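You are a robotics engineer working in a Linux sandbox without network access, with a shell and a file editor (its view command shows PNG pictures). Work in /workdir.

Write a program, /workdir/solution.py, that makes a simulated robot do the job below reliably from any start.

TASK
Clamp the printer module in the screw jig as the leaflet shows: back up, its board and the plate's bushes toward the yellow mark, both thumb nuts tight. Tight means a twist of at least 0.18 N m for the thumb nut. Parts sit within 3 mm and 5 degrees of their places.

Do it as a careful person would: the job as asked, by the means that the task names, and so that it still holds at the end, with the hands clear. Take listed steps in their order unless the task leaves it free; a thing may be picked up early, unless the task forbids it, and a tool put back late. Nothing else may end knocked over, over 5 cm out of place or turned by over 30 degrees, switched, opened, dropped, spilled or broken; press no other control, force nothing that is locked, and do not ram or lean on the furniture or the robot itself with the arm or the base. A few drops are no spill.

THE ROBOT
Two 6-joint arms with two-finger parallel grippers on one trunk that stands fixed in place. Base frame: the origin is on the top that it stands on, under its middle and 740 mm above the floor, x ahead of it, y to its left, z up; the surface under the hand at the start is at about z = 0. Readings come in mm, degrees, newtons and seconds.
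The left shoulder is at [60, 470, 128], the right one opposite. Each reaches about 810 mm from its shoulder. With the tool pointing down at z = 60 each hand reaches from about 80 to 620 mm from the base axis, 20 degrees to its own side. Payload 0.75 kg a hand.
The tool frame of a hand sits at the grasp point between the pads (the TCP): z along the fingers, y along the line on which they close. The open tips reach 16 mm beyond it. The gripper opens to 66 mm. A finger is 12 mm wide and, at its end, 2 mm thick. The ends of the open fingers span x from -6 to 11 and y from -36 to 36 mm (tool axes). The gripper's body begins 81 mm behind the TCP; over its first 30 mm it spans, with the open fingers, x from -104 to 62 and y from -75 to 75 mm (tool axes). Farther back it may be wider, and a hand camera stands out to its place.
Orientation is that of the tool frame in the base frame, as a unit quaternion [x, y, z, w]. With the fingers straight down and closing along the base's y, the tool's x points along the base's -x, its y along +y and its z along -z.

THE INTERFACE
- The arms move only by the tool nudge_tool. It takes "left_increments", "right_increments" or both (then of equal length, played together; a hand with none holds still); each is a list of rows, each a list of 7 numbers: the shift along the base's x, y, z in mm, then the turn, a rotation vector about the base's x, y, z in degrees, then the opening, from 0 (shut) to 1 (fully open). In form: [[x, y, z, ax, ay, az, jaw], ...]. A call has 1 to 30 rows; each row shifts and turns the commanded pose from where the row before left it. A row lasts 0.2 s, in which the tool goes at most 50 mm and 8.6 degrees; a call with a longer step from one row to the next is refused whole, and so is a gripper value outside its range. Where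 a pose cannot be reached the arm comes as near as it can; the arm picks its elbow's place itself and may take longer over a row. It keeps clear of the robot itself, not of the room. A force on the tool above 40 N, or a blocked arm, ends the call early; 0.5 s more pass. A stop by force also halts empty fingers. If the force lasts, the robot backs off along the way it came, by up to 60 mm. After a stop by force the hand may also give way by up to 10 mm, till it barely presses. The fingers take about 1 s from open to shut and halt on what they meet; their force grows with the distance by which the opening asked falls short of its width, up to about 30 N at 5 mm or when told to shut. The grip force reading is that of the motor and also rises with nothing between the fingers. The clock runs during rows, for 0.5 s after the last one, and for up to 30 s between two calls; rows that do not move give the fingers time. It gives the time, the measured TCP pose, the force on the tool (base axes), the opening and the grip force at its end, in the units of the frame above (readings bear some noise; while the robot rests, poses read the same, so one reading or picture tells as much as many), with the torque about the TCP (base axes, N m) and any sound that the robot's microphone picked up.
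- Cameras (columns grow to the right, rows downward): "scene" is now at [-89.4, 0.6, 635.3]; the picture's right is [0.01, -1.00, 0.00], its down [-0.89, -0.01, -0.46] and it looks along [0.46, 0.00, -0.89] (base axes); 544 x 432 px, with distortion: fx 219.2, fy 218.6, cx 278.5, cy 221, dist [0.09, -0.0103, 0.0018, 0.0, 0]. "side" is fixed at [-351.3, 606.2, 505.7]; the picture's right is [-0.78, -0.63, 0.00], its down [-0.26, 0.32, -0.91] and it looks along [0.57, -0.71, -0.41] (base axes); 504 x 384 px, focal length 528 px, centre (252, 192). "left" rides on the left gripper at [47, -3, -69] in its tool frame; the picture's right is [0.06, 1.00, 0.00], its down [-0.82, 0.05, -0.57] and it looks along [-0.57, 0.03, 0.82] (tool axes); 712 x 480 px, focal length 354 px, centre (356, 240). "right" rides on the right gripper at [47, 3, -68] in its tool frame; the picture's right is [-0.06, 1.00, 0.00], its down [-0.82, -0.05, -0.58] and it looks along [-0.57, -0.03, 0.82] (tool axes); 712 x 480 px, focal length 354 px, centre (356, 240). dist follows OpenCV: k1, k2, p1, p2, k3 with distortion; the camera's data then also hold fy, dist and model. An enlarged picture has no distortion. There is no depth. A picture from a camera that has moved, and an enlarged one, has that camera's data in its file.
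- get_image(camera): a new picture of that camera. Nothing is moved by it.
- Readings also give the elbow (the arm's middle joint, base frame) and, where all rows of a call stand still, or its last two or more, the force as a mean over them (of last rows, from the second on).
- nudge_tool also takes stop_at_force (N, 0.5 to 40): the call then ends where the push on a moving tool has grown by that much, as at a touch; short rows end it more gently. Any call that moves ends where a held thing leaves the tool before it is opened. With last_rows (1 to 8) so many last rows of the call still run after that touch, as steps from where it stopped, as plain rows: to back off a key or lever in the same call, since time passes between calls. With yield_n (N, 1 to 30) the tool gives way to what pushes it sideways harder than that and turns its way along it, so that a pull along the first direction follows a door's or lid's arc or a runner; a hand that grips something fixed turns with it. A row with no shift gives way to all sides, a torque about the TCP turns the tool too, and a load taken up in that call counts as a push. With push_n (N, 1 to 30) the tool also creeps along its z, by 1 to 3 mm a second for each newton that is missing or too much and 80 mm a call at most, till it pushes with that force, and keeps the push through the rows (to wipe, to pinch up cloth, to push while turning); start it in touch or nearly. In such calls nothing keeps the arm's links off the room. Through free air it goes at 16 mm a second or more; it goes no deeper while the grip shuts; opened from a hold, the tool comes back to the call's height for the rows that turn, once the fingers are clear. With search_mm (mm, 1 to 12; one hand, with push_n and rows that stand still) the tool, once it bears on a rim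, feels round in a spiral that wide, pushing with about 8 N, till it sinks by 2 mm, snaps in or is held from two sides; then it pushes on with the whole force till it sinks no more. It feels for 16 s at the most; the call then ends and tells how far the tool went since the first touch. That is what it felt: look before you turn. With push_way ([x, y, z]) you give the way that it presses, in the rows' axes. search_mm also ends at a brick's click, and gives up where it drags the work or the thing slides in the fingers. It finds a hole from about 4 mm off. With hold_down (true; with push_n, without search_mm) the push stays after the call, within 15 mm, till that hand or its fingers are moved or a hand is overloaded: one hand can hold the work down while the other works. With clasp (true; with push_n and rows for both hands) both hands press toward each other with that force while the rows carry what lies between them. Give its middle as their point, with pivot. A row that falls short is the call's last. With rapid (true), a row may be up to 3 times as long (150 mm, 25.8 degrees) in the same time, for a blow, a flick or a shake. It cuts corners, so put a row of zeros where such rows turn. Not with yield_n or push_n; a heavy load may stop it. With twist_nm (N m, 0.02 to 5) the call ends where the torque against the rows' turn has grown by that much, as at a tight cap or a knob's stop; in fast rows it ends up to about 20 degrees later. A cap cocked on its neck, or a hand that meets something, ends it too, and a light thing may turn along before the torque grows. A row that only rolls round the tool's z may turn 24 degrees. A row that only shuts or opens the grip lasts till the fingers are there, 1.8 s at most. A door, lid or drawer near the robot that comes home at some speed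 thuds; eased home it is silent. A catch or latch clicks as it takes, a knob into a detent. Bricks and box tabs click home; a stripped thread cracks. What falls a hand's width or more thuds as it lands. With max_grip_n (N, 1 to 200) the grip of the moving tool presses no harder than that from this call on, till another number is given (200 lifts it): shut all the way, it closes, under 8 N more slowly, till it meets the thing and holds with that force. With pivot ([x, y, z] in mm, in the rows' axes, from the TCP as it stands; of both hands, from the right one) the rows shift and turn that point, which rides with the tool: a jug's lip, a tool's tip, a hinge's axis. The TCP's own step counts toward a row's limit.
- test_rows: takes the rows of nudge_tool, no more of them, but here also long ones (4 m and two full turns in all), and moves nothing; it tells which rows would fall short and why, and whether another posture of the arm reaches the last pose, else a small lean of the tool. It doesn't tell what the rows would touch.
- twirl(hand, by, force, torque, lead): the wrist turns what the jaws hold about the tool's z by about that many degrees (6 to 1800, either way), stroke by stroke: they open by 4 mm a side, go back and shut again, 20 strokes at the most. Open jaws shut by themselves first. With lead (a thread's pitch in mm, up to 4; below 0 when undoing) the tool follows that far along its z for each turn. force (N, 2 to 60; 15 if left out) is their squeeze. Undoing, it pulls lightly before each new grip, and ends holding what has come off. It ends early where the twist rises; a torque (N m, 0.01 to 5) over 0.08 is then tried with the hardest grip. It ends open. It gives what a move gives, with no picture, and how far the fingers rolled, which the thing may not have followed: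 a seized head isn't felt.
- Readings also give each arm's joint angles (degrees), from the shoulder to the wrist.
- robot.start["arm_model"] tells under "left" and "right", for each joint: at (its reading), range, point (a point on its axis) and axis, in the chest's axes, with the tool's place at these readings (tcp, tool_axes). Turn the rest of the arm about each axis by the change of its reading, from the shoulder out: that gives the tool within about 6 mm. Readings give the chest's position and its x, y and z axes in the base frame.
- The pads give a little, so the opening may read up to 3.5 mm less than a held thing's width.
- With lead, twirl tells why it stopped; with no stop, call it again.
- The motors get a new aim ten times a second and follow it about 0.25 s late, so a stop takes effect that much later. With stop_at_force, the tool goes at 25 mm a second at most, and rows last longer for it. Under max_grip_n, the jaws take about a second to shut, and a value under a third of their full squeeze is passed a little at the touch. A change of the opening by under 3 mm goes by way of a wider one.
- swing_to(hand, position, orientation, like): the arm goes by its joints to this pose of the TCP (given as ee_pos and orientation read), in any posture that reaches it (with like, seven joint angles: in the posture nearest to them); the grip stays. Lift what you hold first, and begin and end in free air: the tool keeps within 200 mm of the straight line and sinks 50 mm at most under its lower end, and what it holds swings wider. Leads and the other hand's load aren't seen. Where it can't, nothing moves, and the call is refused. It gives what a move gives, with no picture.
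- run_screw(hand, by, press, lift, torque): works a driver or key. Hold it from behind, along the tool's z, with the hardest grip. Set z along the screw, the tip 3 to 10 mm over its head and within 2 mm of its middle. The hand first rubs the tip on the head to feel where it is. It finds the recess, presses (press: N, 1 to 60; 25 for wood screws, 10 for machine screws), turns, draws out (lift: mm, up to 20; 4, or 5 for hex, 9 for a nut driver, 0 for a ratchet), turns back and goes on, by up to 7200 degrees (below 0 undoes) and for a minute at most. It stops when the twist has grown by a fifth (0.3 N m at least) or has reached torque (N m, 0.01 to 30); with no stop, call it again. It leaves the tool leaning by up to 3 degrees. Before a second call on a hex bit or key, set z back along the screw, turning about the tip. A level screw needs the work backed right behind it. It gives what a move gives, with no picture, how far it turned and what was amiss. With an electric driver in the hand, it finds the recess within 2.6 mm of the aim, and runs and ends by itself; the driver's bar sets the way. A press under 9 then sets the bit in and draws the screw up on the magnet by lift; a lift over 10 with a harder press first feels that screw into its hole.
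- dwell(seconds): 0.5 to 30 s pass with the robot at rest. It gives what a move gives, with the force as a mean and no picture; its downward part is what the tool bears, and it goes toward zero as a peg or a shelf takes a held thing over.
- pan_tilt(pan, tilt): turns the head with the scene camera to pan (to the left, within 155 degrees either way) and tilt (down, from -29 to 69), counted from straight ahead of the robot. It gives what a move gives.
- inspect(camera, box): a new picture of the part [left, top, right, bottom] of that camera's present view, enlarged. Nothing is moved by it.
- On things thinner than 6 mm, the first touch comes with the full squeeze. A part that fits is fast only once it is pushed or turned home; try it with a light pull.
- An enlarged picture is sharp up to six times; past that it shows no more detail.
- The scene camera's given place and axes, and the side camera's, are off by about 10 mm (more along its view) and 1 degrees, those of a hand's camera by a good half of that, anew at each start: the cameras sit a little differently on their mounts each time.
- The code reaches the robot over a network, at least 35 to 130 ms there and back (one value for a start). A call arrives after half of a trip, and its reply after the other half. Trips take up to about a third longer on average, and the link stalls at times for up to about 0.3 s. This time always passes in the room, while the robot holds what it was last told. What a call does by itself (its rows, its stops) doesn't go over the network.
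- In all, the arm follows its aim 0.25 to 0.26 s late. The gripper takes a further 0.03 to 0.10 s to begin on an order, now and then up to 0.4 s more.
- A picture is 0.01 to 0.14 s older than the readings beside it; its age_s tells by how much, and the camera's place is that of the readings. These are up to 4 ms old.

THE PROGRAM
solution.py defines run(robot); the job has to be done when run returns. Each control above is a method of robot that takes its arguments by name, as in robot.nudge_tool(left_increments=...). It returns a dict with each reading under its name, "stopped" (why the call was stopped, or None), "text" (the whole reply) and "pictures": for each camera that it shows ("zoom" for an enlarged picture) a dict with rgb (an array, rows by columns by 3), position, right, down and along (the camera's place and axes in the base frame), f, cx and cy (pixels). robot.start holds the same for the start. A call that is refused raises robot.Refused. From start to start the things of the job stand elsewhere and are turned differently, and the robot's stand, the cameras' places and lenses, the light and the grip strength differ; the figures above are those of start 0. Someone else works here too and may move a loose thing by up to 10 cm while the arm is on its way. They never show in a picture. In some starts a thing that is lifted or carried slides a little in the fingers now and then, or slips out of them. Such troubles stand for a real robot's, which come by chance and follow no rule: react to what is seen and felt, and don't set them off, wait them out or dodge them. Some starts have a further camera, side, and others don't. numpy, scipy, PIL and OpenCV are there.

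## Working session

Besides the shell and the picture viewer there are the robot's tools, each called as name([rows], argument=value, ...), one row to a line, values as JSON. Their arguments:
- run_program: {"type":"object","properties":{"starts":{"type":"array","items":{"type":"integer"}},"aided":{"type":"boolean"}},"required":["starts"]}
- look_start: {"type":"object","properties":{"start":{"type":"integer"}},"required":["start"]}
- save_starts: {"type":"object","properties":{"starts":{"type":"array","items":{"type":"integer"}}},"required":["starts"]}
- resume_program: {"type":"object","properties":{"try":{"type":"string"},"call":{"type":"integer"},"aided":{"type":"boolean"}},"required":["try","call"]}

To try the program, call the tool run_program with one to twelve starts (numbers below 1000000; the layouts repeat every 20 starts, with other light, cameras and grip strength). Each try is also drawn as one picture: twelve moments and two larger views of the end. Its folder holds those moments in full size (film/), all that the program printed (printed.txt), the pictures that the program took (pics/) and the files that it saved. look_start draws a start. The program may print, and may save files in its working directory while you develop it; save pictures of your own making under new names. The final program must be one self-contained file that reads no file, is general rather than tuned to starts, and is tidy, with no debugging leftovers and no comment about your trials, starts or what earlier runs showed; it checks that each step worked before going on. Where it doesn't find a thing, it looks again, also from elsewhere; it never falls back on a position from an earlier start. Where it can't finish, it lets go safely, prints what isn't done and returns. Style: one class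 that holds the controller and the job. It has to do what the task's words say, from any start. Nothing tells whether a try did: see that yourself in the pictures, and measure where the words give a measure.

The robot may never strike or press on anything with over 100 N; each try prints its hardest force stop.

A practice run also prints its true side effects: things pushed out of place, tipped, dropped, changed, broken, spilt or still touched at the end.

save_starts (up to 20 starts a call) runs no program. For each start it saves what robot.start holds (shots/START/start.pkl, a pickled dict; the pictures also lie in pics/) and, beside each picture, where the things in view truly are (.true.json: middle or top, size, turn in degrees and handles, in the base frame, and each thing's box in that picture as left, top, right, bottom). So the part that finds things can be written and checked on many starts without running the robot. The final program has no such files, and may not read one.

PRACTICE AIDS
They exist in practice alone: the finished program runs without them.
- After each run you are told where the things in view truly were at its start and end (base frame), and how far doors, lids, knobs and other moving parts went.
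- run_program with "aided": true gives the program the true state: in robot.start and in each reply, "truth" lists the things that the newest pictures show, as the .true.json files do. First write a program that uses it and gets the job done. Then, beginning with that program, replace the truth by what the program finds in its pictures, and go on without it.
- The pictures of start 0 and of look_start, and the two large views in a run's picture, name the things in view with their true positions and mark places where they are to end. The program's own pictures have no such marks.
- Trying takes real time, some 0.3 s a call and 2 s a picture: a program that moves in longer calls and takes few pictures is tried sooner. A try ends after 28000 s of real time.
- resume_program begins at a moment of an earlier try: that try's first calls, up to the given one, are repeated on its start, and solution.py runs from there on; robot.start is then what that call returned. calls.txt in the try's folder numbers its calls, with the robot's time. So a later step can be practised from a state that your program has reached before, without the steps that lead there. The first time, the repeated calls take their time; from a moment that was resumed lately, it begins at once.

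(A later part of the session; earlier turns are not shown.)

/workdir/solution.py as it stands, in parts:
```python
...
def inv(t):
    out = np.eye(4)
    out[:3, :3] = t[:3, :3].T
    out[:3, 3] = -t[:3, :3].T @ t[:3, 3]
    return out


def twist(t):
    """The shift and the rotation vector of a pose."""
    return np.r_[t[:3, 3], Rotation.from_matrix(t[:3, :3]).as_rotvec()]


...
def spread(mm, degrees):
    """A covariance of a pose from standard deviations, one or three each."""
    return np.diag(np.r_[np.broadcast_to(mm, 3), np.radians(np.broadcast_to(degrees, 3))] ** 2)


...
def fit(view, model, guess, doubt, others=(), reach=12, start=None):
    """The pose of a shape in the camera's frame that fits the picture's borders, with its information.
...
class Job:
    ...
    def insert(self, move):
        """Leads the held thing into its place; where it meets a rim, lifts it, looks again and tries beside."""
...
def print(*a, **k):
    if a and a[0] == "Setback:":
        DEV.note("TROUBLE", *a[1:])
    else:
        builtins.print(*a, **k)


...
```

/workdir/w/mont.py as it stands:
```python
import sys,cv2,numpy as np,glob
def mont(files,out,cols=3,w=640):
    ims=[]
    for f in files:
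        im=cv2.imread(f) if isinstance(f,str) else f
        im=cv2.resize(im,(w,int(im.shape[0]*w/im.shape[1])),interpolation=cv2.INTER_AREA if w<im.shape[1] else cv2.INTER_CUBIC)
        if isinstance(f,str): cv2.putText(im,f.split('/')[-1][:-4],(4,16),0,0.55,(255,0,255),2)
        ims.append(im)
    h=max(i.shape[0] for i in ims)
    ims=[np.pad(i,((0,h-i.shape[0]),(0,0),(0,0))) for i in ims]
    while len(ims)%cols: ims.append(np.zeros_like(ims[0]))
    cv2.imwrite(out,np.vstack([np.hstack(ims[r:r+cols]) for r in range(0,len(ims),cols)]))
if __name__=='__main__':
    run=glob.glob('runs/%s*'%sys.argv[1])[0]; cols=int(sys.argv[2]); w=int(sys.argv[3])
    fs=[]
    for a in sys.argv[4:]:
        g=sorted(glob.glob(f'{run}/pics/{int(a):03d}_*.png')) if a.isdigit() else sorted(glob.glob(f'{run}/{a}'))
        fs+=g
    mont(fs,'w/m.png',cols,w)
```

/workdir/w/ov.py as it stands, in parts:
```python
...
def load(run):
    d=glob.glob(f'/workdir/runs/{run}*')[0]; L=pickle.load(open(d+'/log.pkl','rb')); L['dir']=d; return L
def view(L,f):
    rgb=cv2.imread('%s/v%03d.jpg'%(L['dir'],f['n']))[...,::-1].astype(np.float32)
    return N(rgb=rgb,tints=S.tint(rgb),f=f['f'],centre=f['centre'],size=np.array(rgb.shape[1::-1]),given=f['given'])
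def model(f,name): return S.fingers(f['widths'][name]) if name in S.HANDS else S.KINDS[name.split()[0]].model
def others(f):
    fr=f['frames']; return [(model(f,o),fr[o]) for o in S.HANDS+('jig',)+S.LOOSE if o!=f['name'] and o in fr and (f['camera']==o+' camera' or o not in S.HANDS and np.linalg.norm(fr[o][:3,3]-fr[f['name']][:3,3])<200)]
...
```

```bash
cd /workdir && python3 w/ov.py 017_start22 3 520 31:nest 38:nest 43:jig 45:jig 49:nest 49:jig; cat > w/rel.py <<'E'
import sys,glob; sys.path.insert(0,'.'); sys.path.insert(0,'w')
import solution as S, numpy as np, ov
np.set_printoptions(precision=2,suppress=True,linewidth=200)
DEG=np.array([1,1,1,57.3,57.3,57.3])
L=ov.load(sys.argv[1])
for n in map(int,sys.argv[2:]):
    done=set()
    for f in L['fits']:
        if f['n']!=n or f['name'] in done: continue
        done.add(f['name'])
        v=ov.view(L,f); m=ov.model(f,f['name']); o=ov.others(f)
        d=S.spread(5,5)
        r=S.fit(v,m,f['seen'].at,d,o,reach=6)
        if r.count: print(n,f['name'],'%.2f->%.2f'%(f['seen'].support,r.support),'vs guess',S.twist(S.inv(f['guess'])@r.at)*DEG,'sd',np.sqrt(np.diag(np.linalg.inv(r.info+np.linalg.inv(d))))*DEG,'prior',np.sqrt(np.diag(f['doubt']))*DEG)
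E
python3 w/rel.py 017_start22 27 29 31 38 43 45 47 49 82 98
```

```text
27 nest 0.95->0.96 vs guess [-32.13 -20.51  -1.29  -2.49   1.72  -0.2 ] sd [0.25 0.24 0.97 1.14 0.87 0.25] prior [22.74 23.61 16.45  3.72  3.4   3.68]
29 nest 0.93->0.91 vs guess [-0.73 -2.01  1.11 -1.33 -1.37  0.15] sd [0.2  0.17 0.47 0.61 0.56 0.17] prior [1.6  1.67 1.7  0.92 0.82 0.4 ]
31 nest 0.92->1.00 vs guess [-0.43 -0.04 -0.02 -0.78 -1.27  0.11] sd [0.18 0.17 0.39 0.45 0.48 0.16] prior [0.87 0.84 0.85 0.49 0.44 0.26]
38 nest 0.88->0.85 vs guess [ 0.4   0.68 -0.64 -1.52 -0.4  -0.06] sd [0.13 0.17 0.33 0.8  0.32 0.16] prior [1.43 1.44 1.39 1.59 1.58 1.57]
43 nest 0.79->0.79 vs guess [ 0.05 -0.03 -0.24 -1.07 -0.02 -0.19] sd [0.13 0.18 0.54 0.98 0.41 0.18] prior [0.38 0.4  0.47 0.82 0.52 0.46]
43 jig 0.86->0.95 vs guess [-12.47  13.41   0.41   0.93  -0.85   0.33] sd [0.58 0.38 0.8  0.79 0.67 0.33] prior [3.5  4.12 3.53 0.58 0.71 0.59]
45 nest 0.94->0.93 vs guess [ 0.06 -0.18 -0.28 -0.48 -0.01  0.01] sd [0.11 0.17 0.32 0.69 0.3  0.16] prior [0.37 0.39 0.48 0.75 0.51 0.46]
45 jig 0.84->0.97 vs guess [-5.3   1.05 -2.39  0.38 -1.4  -0.28] sd [0.79 0.28 1.3  0.48 0.64 0.37] prior [1.39 1.33 1.69 0.44 0.44 0.34]
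47 nest 0.98->0.97 vs guess [ 0.07 -0.09 -0.19 -0.42 -0.02  0.  ] sd [0.1  0.17 0.31 0.77 0.32 0.18] prior [0.37 0.38 0.43 0.66 0.49 0.45]
49 nest 0.92->0.95 vs guess [ 0.01 -0.02 -0.15 -0.19  0.06 -0.05] sd [0.11 0.18 0.32 0.71 0.26 0.16] prior [0.37 0.38 0.42 0.65 0.5  0.46]
49 jig 1.00->1.00 vs guess [-1.54 -0.12 -0.41  0.01  0.09 -0.  ] sd [2.16 5.   4.75 4.73 4.77 1.63] prior [1.78 1.9  2.07 0.37 0.45 0.38]
82 nest 0.96->0.97 vs guess [ 0.12 -0.05 -0.31  0.01 -0.36 -0.02] sd [0.13 0.16 0.29 0.65 0.28 0.17] prior [0.38 0.41 0.48 0.77 0.5  0.47]
82 jig 1.00->1.00 vs guess [-0.52  0.03  0.07 -0.04  0.11 -0.07] sd [2.23 5.   4.74 4.71 4.75 1.68] prior [0.87 1.85 2.19 0.39 0.47 0.26]
98 nest 0.92->0.95 vs guess [-0.11  0.06  0.59  0.31  0.33  0.07] sd [0.13 0.17 0.3  0.64 0.27 0.17] prior [0.38 0.39 0.43 0.65 0.49 0.46]
98 jig 1.00->1.00 vs guess [ 0.28 -0.08 -0.05 -0.03 -0.06 -0.09] sd [2.28 5.   4.74 4.7  4.73 1.7 ] prior [0.92 1.89 2.3  0.39 0.48 0.25]
```

View /workdir/w/m.png

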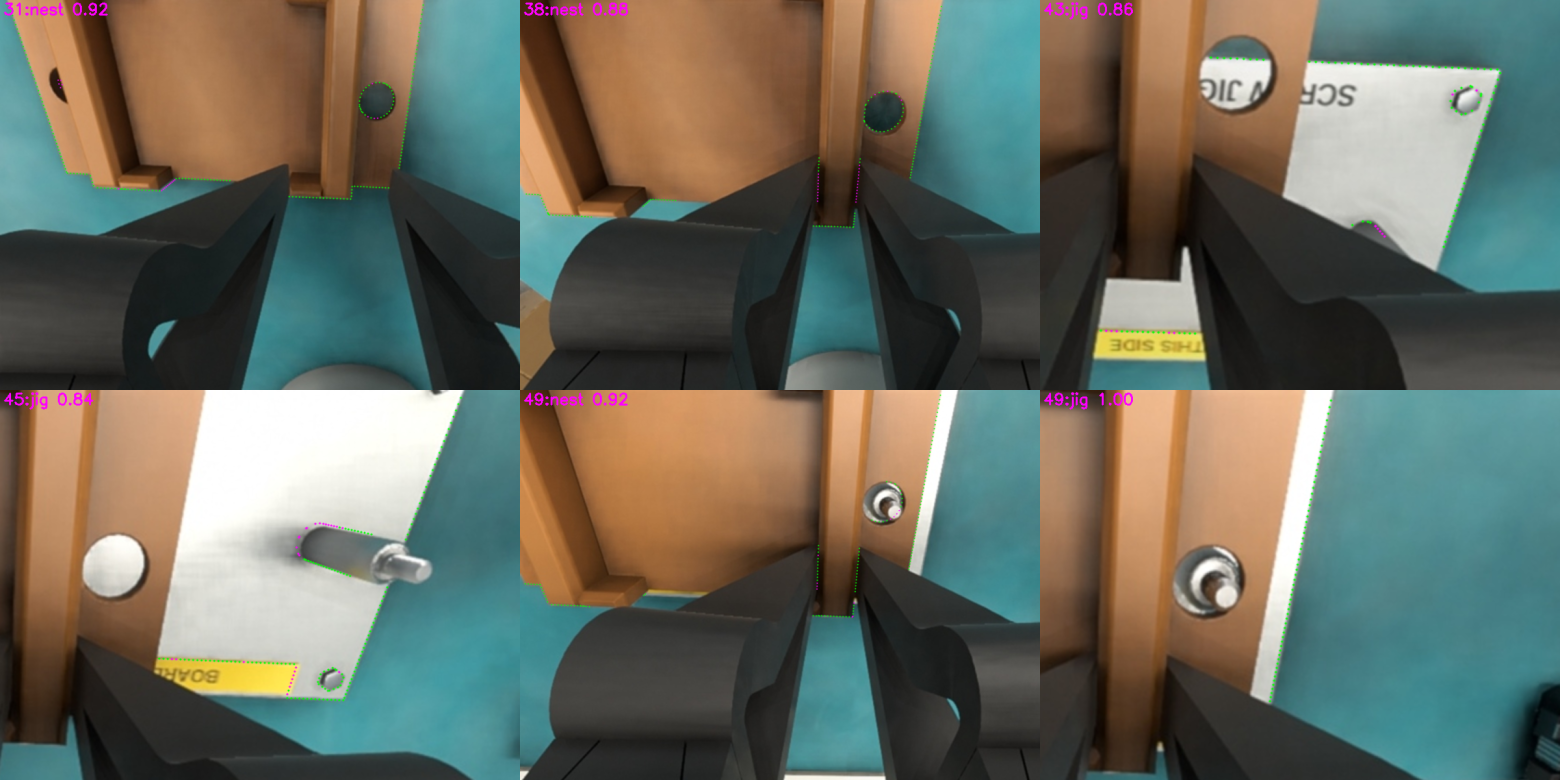

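```bash
cd /workdir; ls; wc -l src/*.py final.py; cat build.sh; ls runs
```

```text
build.sh
final.py
pics
runs
shots
solution.py
src
src_013
src_016
start0
w
   347 src/a_vis.py
     2 src/aim.py
   152 src/b_things.py
   844 src/c_job.py
     8 src/state.py
    18 src/x1.py
    51 src/x2.py
    63 src/x3.py
    14 src/x4.py
   155 src/z_dev.py
  1343 final.py
  2997 total
#!/bin/sh
cd /workdir
cat src/a_vis.py src/b_things.py src/c_job.py > final.py
if [ "$1" = final ]; then cp final.py solution.py; else cat final.py src/z_dev.py $1 > solution.py; fi
python3 -c "import solution"
002_start0
003_start0
004_start0
005_start0
006_start0
007_start0
007_start10
007_start7
008_start0
009_start0
010_start0
011_start0
012_start0
012_start2
012_start3
013_start0
013_start1
013_start2
013_start3
013_start4
013_start5
014_start0
015_start25
015_start33
016_start11
016_start12
016_start13
016_start14
016_start15
016_start16
016_start17
016_start18
016_start19
016_start6
016_start8
016_start9
017_start20
017_start21
017_start22
017_start23
017_start24
017_start26
017_start27
017_start30
017_start32
017_start34
017_start39
017_start45
```

```bash
cd /workdir; cat src/c_job.py | sed -n 1,420p
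```

```text
# ---------------------------------------------------------------- the controller and the job

HANDS = ("left", "right")
NUTS = ("nut 1", "nut 2")
LOOSE = ("nest", "module", "plate") + NUTS
FRAMES = HANDS + ("head", "left camera", "right camera", "scene camera", "jig", "leaflet") + LOOSE
SLOT = {name: slice(6 * n, 6 * n + 6) for n, name in enumerate(FRAMES)}
PARK = {"left": pose((340, 370, 236)) @ DOWN, "right": pose((340, -370, 236)) @ DOWN}
TRAVEL = 112.0      # height of the TCP that clears the jig with a thing in hand
STROKE = 150.0      # how far the hand rolls to either side when it turns a nut, in degrees
TIGHT = 0.22        # the twist that a nut has to bear, in N m
PITCH = 1.0         # of the studs' thread
RELAY = 4.0         # the cost of a move above which the part is first put down elsewhere
MAST_ROOM = 215.0   # how far from the mast the hand keeps on a long way
ON_TABLE = spread((8, 8, 0.2), (0.1, 0.1, 6))
SHIFTED = spread(4, 6)
SLID = spread((2, 0.3, 2.5), (2.5, 5, 1.5))     # in the tool's axes, about the pads

# By how many degrees friction and sag keep each joint's aim off it after it has turned down, and up.
LAGS = np.array([[-0.12, -0.47, -0.85, -0.17, -0.25, -0.15], [0.12, -0.12, 0.1, 0.17, 0.25, 0.15]])
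SHOULDER_LAG = 0.0042       # more degrees for each mm of reach, when it lifts


def kind_of(name):
    return KINDS[name.split()[0]]


class Job:
    """Keeps one estimate of where the hands, the cameras and the things are, and does the job with it.

    Each frame hangs on a parent by a pose; a hand's unknowns are the errors of its joint readings.
    Every picture corrects them all, by their joint covariance."""

    def __init__(self, robot):
        self.robot, self.reply = robot, robot.start
        self.parent, self.within, self.done, self.tight = {}, {}, {}, set()
        self.tries, self.strains, self.failed = dict.fromkeys(LOOSE, 0), {}, []
        self.doubt = np.zeros((6 * len(FRAMES), 6 * len(FRAMES)))
        self.arms = {hand: self.new_arm(hand) for hand in HANDS}
        self.overview = self.masks = self.move = None
        self.put("head", None, np.eye(4), spread(0, 0))
        self.put("scene camera", "head", np.eye(4), spread(10, 1))
        for hand, arm in self.arms.items():
            self.put(hand + " camera", hand, arm.mount, spread((3.5, 3.5, 7), 0.4))
            self.loosen(hand, np.diag(np.radians([2.5] * 6) ** 2))

    def new_arm(self, hand):
        start = self.robot.start
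        model, chest = start["arm_model"][hand], np.array(start["chest position"])
        axes, tool = np.array(model["axis"])[JOINTS], pose(model["tcp"] + chest)
        tool[:3, :3] = Rotation.from_matrix(np.transpose(model["tool_axes"])).as_matrix()
        lens = prepare(start["pictures"][hand])
        arm = SimpleNamespace(points=np.array(model["point"])[JOINTS] + chest, tool=tool,
                              axes=axes / np.linalg.norm(axes, axis=1)[:, None], rest=np.radians(model["at"])[JOINTS],
                              limits=np.radians(model["range"])[JOINTS], offsets=np.zeros(6), habit=np.zeros((2, 6)),
                              opening=66.0, width=start[hand + "_grip_width"], lens=lens, aim_known=False,
                              calibrated=False, drags=[], mount=inv(self.reading(hand)) @ lens.given)
        arm.angles = arm.aim = solve(arm, self.reading(hand), arm.rest)
        arm.sense = np.sign(chain(arm, arm.angles)[1][5, 5])
        return arm

    # ------------------------------------------------------------ the estimate

    def locate(self, name):
        """A frame's pose in the base frame, and how it moves with the unknowns."""
        slope = np.zeros((6, len(self.doubt)))
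        if name is None:
            return np.eye(4), slope
        if name in HANDS:
            arm = self.arms[name]
            at, slope[:, SLOT[name]] = chain(arm, arm.angles + arm.offsets)
            return at, slope
        at, slope = self.locate(self.parent[name])
        slope = adjoint(inv(self.within[name])) @ slope
        slope[:, SLOT[name]] += np.eye(6)
        return at @ self.within[name], slope

    def between(self, frame, name):
        """The pose of name in frame, and how it moves with the unknowns."""
        (first, first_slope), (second, second_slope) = self.locate(frame), self.locate(name)
        at = inv(first) @ second
        return at, second_slope - adjoint(inv(at)) @ first_slope

    def where(self, name, frame=None):
        return self.between(frame, name)[0]

    def loosen(self, name, doubt):
        self.doubt[SLOT[name], SLOT[name]] += doubt

    def put(self, name, parent, at, doubt):
        """Forgets what was known of a frame and sets it anew."""
        self.parent[name], self.within[name] = parent, at
        self.doubt[SLOT[name]] = self.doubt[:, SLOT[name]] = 0
        self.loosen(name, doubt)

    def forget(self, name):
        self.parent.pop(name, None)
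        self.within.pop(name, None)

    def hang(self, name, parent, doubt):
        """From now on a thing moves with this parent; the change may have shifted it by the doubt."""
        change = np.eye(len(self.doubt))
        at, change[SLOT[name]] = self.between(parent, name)
        self.parent[name], self.within[name] = parent, at
        self.doubt = change @ self.doubt @ change.T
        self.loosen(name, doubt)

    def expect(self, frame, name):
        """Where name should be seen in frame, the doubt about that, and the gain for what is seen."""
        at, slope = self.between(frame, name)
        doubt = slope @ self.doubt @ slope.T + spread(0.15, 0.12)
        return at, doubt, self.doubt @ slope.T @ np.linalg.inv(doubt), slope

    def learn(self, frame, name, seen):
        """Takes in a fit of name in frame."""
        guess, doubt, gain, slope = self.expect(frame, name)
        shift = slope @ gain @ np.linalg.solve(np.linalg.inv(doubt) + seen.info, seen.pull)
        for _ in range(3):
            at, _, step_gain, _ = self.expect(frame, name)
            step = step_gain @ twist(inv(at) @ guess @ pose(shift[:3], shift[3:]))
            for hand, arm in self.arms.items():
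                arm.offsets = arm.offsets + step[SLOT[hand]]
            for other in self.within:
                self.within[other] = self.within[other] @ pose(step[SLOT[other]][:3], step[SLOT[other]][3:])
        _, doubt, gain, _ = self.expect(frame, name)
        self.doubt -= gain @ (doubt - np.linalg.inv(np.linalg.inv(doubt) + seen.info)) @ gain.T
        self.doubt = (self.doubt + self.doubt.T) / 2

    # ------------------------------------------------------------ seeing

    def model(self, name):
        if name in HANDS:
            return fingers(self.arms[name].width)
        return LEAFLET if name == "leaflet" else kind_of(name).model

    def picture(self, camera, part=None):
        """A new view from a camera, or of a part of its picture, enlarged."""
        if part is None:
            view = prepare(self.robot.get_image(camera=camera)["pictures"][camera])
        else:
            view = prepare(self.robot.inspect(camera=camera, box=[int(edge) for edge in part])["pictures"]["zoom"])
        view.camera = camera + " camera"
        if camera == "scene":
            self.within["head"] = view.given
        return view

    def examine(self, view, name, slack=0):
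        """The fit of a thing in a view, near where it is expected; slack is a further doubt about its pose."""
        guess, doubt = self.expect(view.camera, name)[:2]
        doubt = doubt + spread(0.6, 0.5) + slack
        near = [other for other in HANDS + ("jig",) + LOOSE if other != name and (
            view.camera == other + " camera"
            or other in self.within and np.linalg.norm(self.where(other, name)[:3, 3]) < 200)]
        model, others = self.model(name), [(self.model(other), self.where(other, view.camera)) for other in near]
        seen = fit(view, model, guess, doubt, others, reach=6, start=rough(view, model, guess, doubt, others))
        miss = twist(inv(guess) @ seen.at)
        seen.surprise = np.sqrt(miss @ np.linalg.solve(doubt, miss))
        seen.good = seen.support > 0.55 and seen.count >= 16 and seen.surprise < 7
        return seen

    def sight(self, view, name):
        """Whether the view shows a thing about where it is expected; if so, the estimate takes it in."""
        seen = self.examine(view, name)
        if seen.good:
            self.learn(view.camera, name, seen)
        return seen.good

    def follow_up(self, view, name, slack=SHIFTED):
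        """Whether the view shows a thing where it is expected or, if that fits clearly better, within the slack."""
        seen = self.examine(view, name)
        shifted = seen if seen.good and seen.support > 0.92 else self.examine(view, name, slack)
        if shifted.good and shifted.support > seen.good * seen.support + 0.06:
            self.loosen(name, slack)
            seen = shifted
        if seen.good:
            self.learn(view.camera, name, seen)
        return seen.good

    def close_view(self, point):
        """An enlarged view from the head of what is round a point."""
        x, y = project(self.overview, apply(self.where(None, "scene camera"), point))
        half = np.array([1.26, 1]) * 125 * self.overview.f / np.linalg.norm(point - self.where("head")[:3, 3])
        x, y = np.clip((x, y), half, self.overview.size - half)
        return self.picture("scene", (x - half[0], y - half[1], x + half[0], y + half[1]))

    def guesses(self, name, view, spot, tumbled):
        """The likeliest poses of a thing at a spot, each with its doubt: upright on the table, or lying anyhow."""
        camera, model = self.where("scene camera"), self.model(name)
        if not tumbled:
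            return [(at, ON_TABLE) for at in matches(view, camera, model, spot, UPRIGHT, 0)[:4]]
        at_jig = np.all(np.abs(apply(self.where(None, "jig"), spot)[:2]) < 125)
        found = []
        for floor in (4, 40) if at_jig else (0,):
            for at in matches(view, camera, model, spot, TUMBLED, floor)[:10]:
                eye = np.r_[(inv(at) @ camera)[:3, 3], 0, 0, 0]
                found.append((at, spread(4, 9) + np.outer(eye, eye) * (0.025 if at_jig else 0.008) ** 2))
        return found

    def find(self, name, last):
        """Finds a thing among the patches of its colour in the overview, or round where it last was."""
        kind, views = kind_of(name), {}
        twins = [self.where(other)[:3, 3] for other in self.within if name in NUTS and other in NUTS]
        spots = [(x, y, 10) for x, y, _ in patches(self.masks, kind.colour, kind.size)] + last
        best = SimpleNamespace(rating=0.55, guess=None)
        for tumbled in (False, True) if "jig" in self.within else (False,):
            for spot in spots:
                if best.rating > 0.78:
                    break
                if spot not in views:
                    views[spot] = self.close_view(np.array(spot))
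                for guess, doubt in self.guesses(name, views[spot], np.array(spot), tumbled):
                    self.put(name, None, guess, doubt)
                    seen = self.examine(views[spot], name)
                    at = self.where("scene camera") @ seen.at
                    rating = seen.support - tumbled * (0.08 + 0.02 * (1 - at[2, 2]))
                    if seen.good and rating > best.rating and all(
                            np.linalg.norm(twin - at[:3, 3]) > 20 for twin in twins):
                        best = SimpleNamespace(rating=rating, guess=guess, doubt=doubt, seen=seen)
        if best.guess is None:
            self.forget(name)
            return False
        self.put(name, None, best.guess, best.doubt)
        self.learn("scene camera", name, best.seen)
        return True

    def look_round(self, pan=0, tilt=60):
        """With the hands out of the way, takes an overview of the table."""
        for hand in HANDS:
            self.park(hand)
        self.call("pan_tilt", pan=pan, tilt=tilt)
        self.overview = self.picture("scene")
        self.masks = table_colours(self.overview, self.where("scene camera"))
        for x, y, turn in patches(self.masks, "white", (20, 400), front=True)[:1]:
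            self.put("leaflet", None, level(x, y, 0, turn), spread(0, 0))

    def survey(self):
        """Finds the jig and the parts that are not yet in it, from other angles if need be."""
        names = ["jig"] * ("jig" not in self.within) + [name for name in LOOSE if name not in self.done]
        last = {name: [tuple(self.where(name)[:3, 3] * (1, 1, 0))] if name in self.within else [] for name in names}
        for name in names:
            self.forget(name)
        for pan, tilt in ((0, 60), (25, 55), (-25, 55), (0, 69)):
            self.look_round(pan, tilt)
            names = [name for name in names if not self.find(name, last[name])]
            if not names:
                break

    def calibrate(self, hand):
        """Learns from the look of the fingers how the hand's camera really sits."""
        arm = self.arms[hand]
        for opening in (20, 66):
            self.grip(hand, opening)
            arm.calibrated |= self.sight(self.picture(hand), hand)

    # ------------------------------------------------------------ moving

    def reading(self, hand):
        at = pose(self.reply[hand + "_ee_pos"])
        at[:3, :3] = Rotation.from_quat(self.reply[hand + "_orientation"]).as_matrix()
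        return at

    def call(self, control, **arguments):
        """Works a control and takes in the readings; the farther an arm has gone, the less its errors are known."""
        self.reply = getattr(self.robot, control)(**arguments)
        for hand, arm in self.arms.items():
            moved = twist(inv(chain(arm, arm.angles)[0]) @ self.reading(hand))
            drift = 0.15 ** 2 * np.linalg.norm(moved[:3]) / 100 + 0.1 ** 2 * np.linalg.norm(moved[3:])
            self.loosen(hand, np.eye(6) * np.radians(1) ** 2 * drift)
            read = np.radians(self.reply[hand + "_joint angles"])[JOINTS]
            angles = solve(arm, self.reading(hand), read)
            arm.angles, arm.width = read if angles is None else angles, self.reply[hand + "_grip_width"]
        return self.reply

    def posture(self, hand, target, bend=27):
        """The joint readings with which the tool truly is at the target, or None if that is out of easy reach."""
        arm = self.arms[hand]
        angles = solve(arm, target, arm.rest)
        if angles is None:
            return None
        angles = angles - arm.offsets
        within = np.all(np.abs(angles - arm.limits.mean(1)) < np.ptp(arm.limits, axis=1) / 2 - np.radians(5))
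        return angles if within and angles[2] > np.radians(bend) and abs(angles[3]) < 1.3 else None

    def lags(self, hand, angles):
        """How far each joint's aim is off it after it has turned down, and after it has turned up."""
        arm, lags = self.arms[hand], LAGS.copy()
        wrist = apply(chain(arm, angles)[0] @ inv(arm.tool), arm.points[4])
        lags[0, 1] -= SHOULDER_LAG * np.hypot(*(wrist - arm.points[1])[:2])
        return np.radians(lags) + arm.habit

    def nudge(self, hand, rows, aim, **options):
        """Plays rows that lead the arm's aim to these joint angles. Whether nothing stopped them."""
        arm = self.arms[hand]
        for first in range(0, len(rows), 30):
            part = [[*row, arm.opening / 66] for row in rows[first:first + 30]]
            reply = self.call("nudge_tool", **{hand + "_increments": part}, **options)
            arm.aim_known &= not reply["stopped"] and "out of reach" not in reply["text"]
            if reply["stopped"]:
                arm.aim = arm.angles
                return False
        arm.aim = aim
        return True

    def drive(self, hand, aims):
        """Leads the arm's aim through these joint angles, a row each or as many as it takes."""
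        arm, rows = self.arms[hand], []
        poses = [chain(arm, angles)[0] for angles in [arm.aim] + aims]
        for a, b in zip(poses, poses[1:]):
            row = np.r_[b[:3, 3] - a[:3, 3], np.degrees(a[:3, :3] @ twist(inv(a) @ b)[3:])]
            parts = int(max(np.linalg.norm(row[:3]) / 48, np.linalg.norm(row[3:]) / 8.4)) + 1
            rows += [row / parts] * parts
        if not self.nudge(hand, rows, aims[-1]):
            raise RuntimeError(f"the {hand} arm was stopped")

    def follow(self, hand, path, free=True):
        """Leads the joints along a path, each aimed ahead by its lag; moves in free air refine the lags."""
        arm, aims, each = self.arms[hand], [], np.arange(6)
        last, lag, way, run = arm.angles, arm.aim - arm.angles, np.zeros(6, int), np.zeros(6)
        for angles in path:
            moves, up = np.abs(angles - last) > np.radians(0.06), (angles > last).astype(int)
            run = np.where(moves, run * (up == way) + np.abs(angles - last), run)
            way, last = np.where(moves, up, way), np.where(moves, angles, last)
            lag = np.where(run > 0, self.lags(hand, angles)[way, each], lag)
            aims.append(angles + lag)
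        self.drive(hand, aims + aims[-1:])
        if free and arm.aim_known:
            short = np.clip(path[-1] - arm.angles, -0.006, 0.006)
            arm.habit[way, each] += 0.4 * short * np.minimum(1, run / np.radians(0.5))

    def step(self, hand, target, speed=35, free=True):
        """One move toward a true pose, straight but for a bow round the mast. Gives what is left to go."""
        arm, want = self.arms[hand], self.posture(hand, target, bend=16)
        if want is None:
            raise RuntimeError(f"the {hand} hand cannot reach where it has to go")
        if not arm.aim_known and self.where(hand)[2, 3] > TRAVEL - 12:
            self.renew_aim(hand)
        start, miss, path = arm.angles, want - arm.angles, []
        ends = [chain(arm, angles)[0][:3, 3] for angles in (start, want)]
        length, radii = np.linalg.norm(ends[1] - ends[0]), [np.hypot(*end[:2]) for end in ends]
        rows = int(1.5 * max(length / speed, np.degrees(np.abs(miss).max()) / 7)) + 2
        for share in (1 - np.cos(np.linspace(0, np.pi, rows + 1)[1:])) / 2:
            at = chain(arm, start + share * miss)[0]
            at[:3, 3] = ends[0] + share * (ends[1] - ends[0])
            room = np.interp(share, (0, 1), radii) + 0.3 * max(0, length - 100) * np.sin(np.pi * share)
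            at[:2, 3] *= max(1, min(room, MAST_ROOM) / np.hypot(*at[:2, 3]))
            angles = solve(arm, at, start + share * miss)
            path.append(start + share * miss if angles is None else angles)
        self.follow(hand, path, free)
        return self.left_to(hand, target)

    def left_to(self, hand, target):
        """The shift and the turn, in the base's axes, from the finger tips to where the target puts them."""
        at = self.where(hand)
        return np.r_[apply(target, TIP) - apply(at, TIP), np.degrees(at[:3, :3] @ twist(inv(at) @ target)[3:])]

    def go(self, hand, target, within=1.0, tries=4, speed=35):
        """Moves straight to a true pose, again and again until the hand is within so many mm of it."""
        for n in range(tries + 1):
            miss = np.linalg.norm(self.left_to(hand, target) * (1, 1, 0.4, 0.6, 0.6, 0.8))
            if miss < within or n == tries:
                break
            self.step(hand, target, speed)
        if miss > within + 5 and tries > 1:
            self.arms[hand].aim_known = False
            raise RuntimeError(f"the {hand} hand does not get where it has to go")

    def rise(self, hand):
        """Draws the hand straight up, slowly at first, to a height that clears everything."""
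        for up, speed in ((20, 8), (TRAVEL, 35)):
            at = self.where(hand)
            if at[2, 3] < TRAVEL - 5:
                self.step(hand, self.feasible(hand, raised(at, min(up, TRAVEL - at[2, 3]))), speed)

    def travel(self, hand, target, within=3.0):
        """Goes to a true pose by way of a height that clears the things on the table, and renews its aim there."""
        if np.linalg.norm(self.left_to(hand, target)[[0, 1, 5]]) > 25:
            self.rise(hand)
            self.arms[hand].aim_known = False
            if target[2, 3] < TRAVEL - 5:
                self.go(hand, self.feasible(hand, raised(target, TRAVEL - target[2, 3])), 6, 2)
        self.go(hand, target, within)

    def park(self, hand):
        if np.linalg.norm(self.left_to(hand, PARK[hand])[:3]) > 60:
            self.travel(hand, PARK[hand], 10)

    def renew_aim(self, hand):
        """Swings the arm to where it is, which makes its aim known."""
        arm = self.arms[hand]
        aim = arm.angles + self.lags(hand, arm.angles).mean(0)
        at = chain(arm, aim)[0]
        with suppress(self.robot.Refused):
            self.call("swing_to", hand=hand, position=at[:3, 3].tolist(), like=self.reply[hand + "_joint angles"],
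                      orientation=Rotation.from_matrix(at[:3, :3]).as_quat().tolist())
            arm.aim_known, arm.habit = not self.reply["stopped"], arm.habit - arm.habit.mean(0) / 2
            arm.aim = aim if arm.aim_known else arm.angles

    def feasible(self, hand, target):
        """The target, leaning toward the shoulder as far as is needed to reach it."""
        toward = self.arms[hand].points[1] - target[:3, 3]
        axis = np.cross((0, 0, 1), toward) / np.hypot(*toward[:2])
        for lean in np.radians(np.arange(0, 41, 4)):
            at = pose(target[:3, 3]) @ pose(turn=axis * lean) @ pose(-target[:3, 3]) @ target
            if self.posture(hand, at) is not None:
                return at
        return target

    def grip(self, hand, opening):
        arm = self.arms[hand]
        arm.opening = float(np.clip(opening, 0, 66))
        self.drive(hand, [arm.aim] * 2)

    def jog(self, hand, turn):
        """Turns single joints a little while friction holds the others; one that has stuck is pulled on harder."""
        arm = self.arms[hand]
        (down, up), lag = self.lags(hand, arm.angles), arm.aim - arm.angles
        lag = np.where(turn > 0, np.maximum(lag, up), np.where(turn < 0, np.minimum(lag, down), (down + up) / 2))
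        self.drive(hand, [arm.angles + lag + share * turn for share in (0.3, 0.7, 1, 1)])
```

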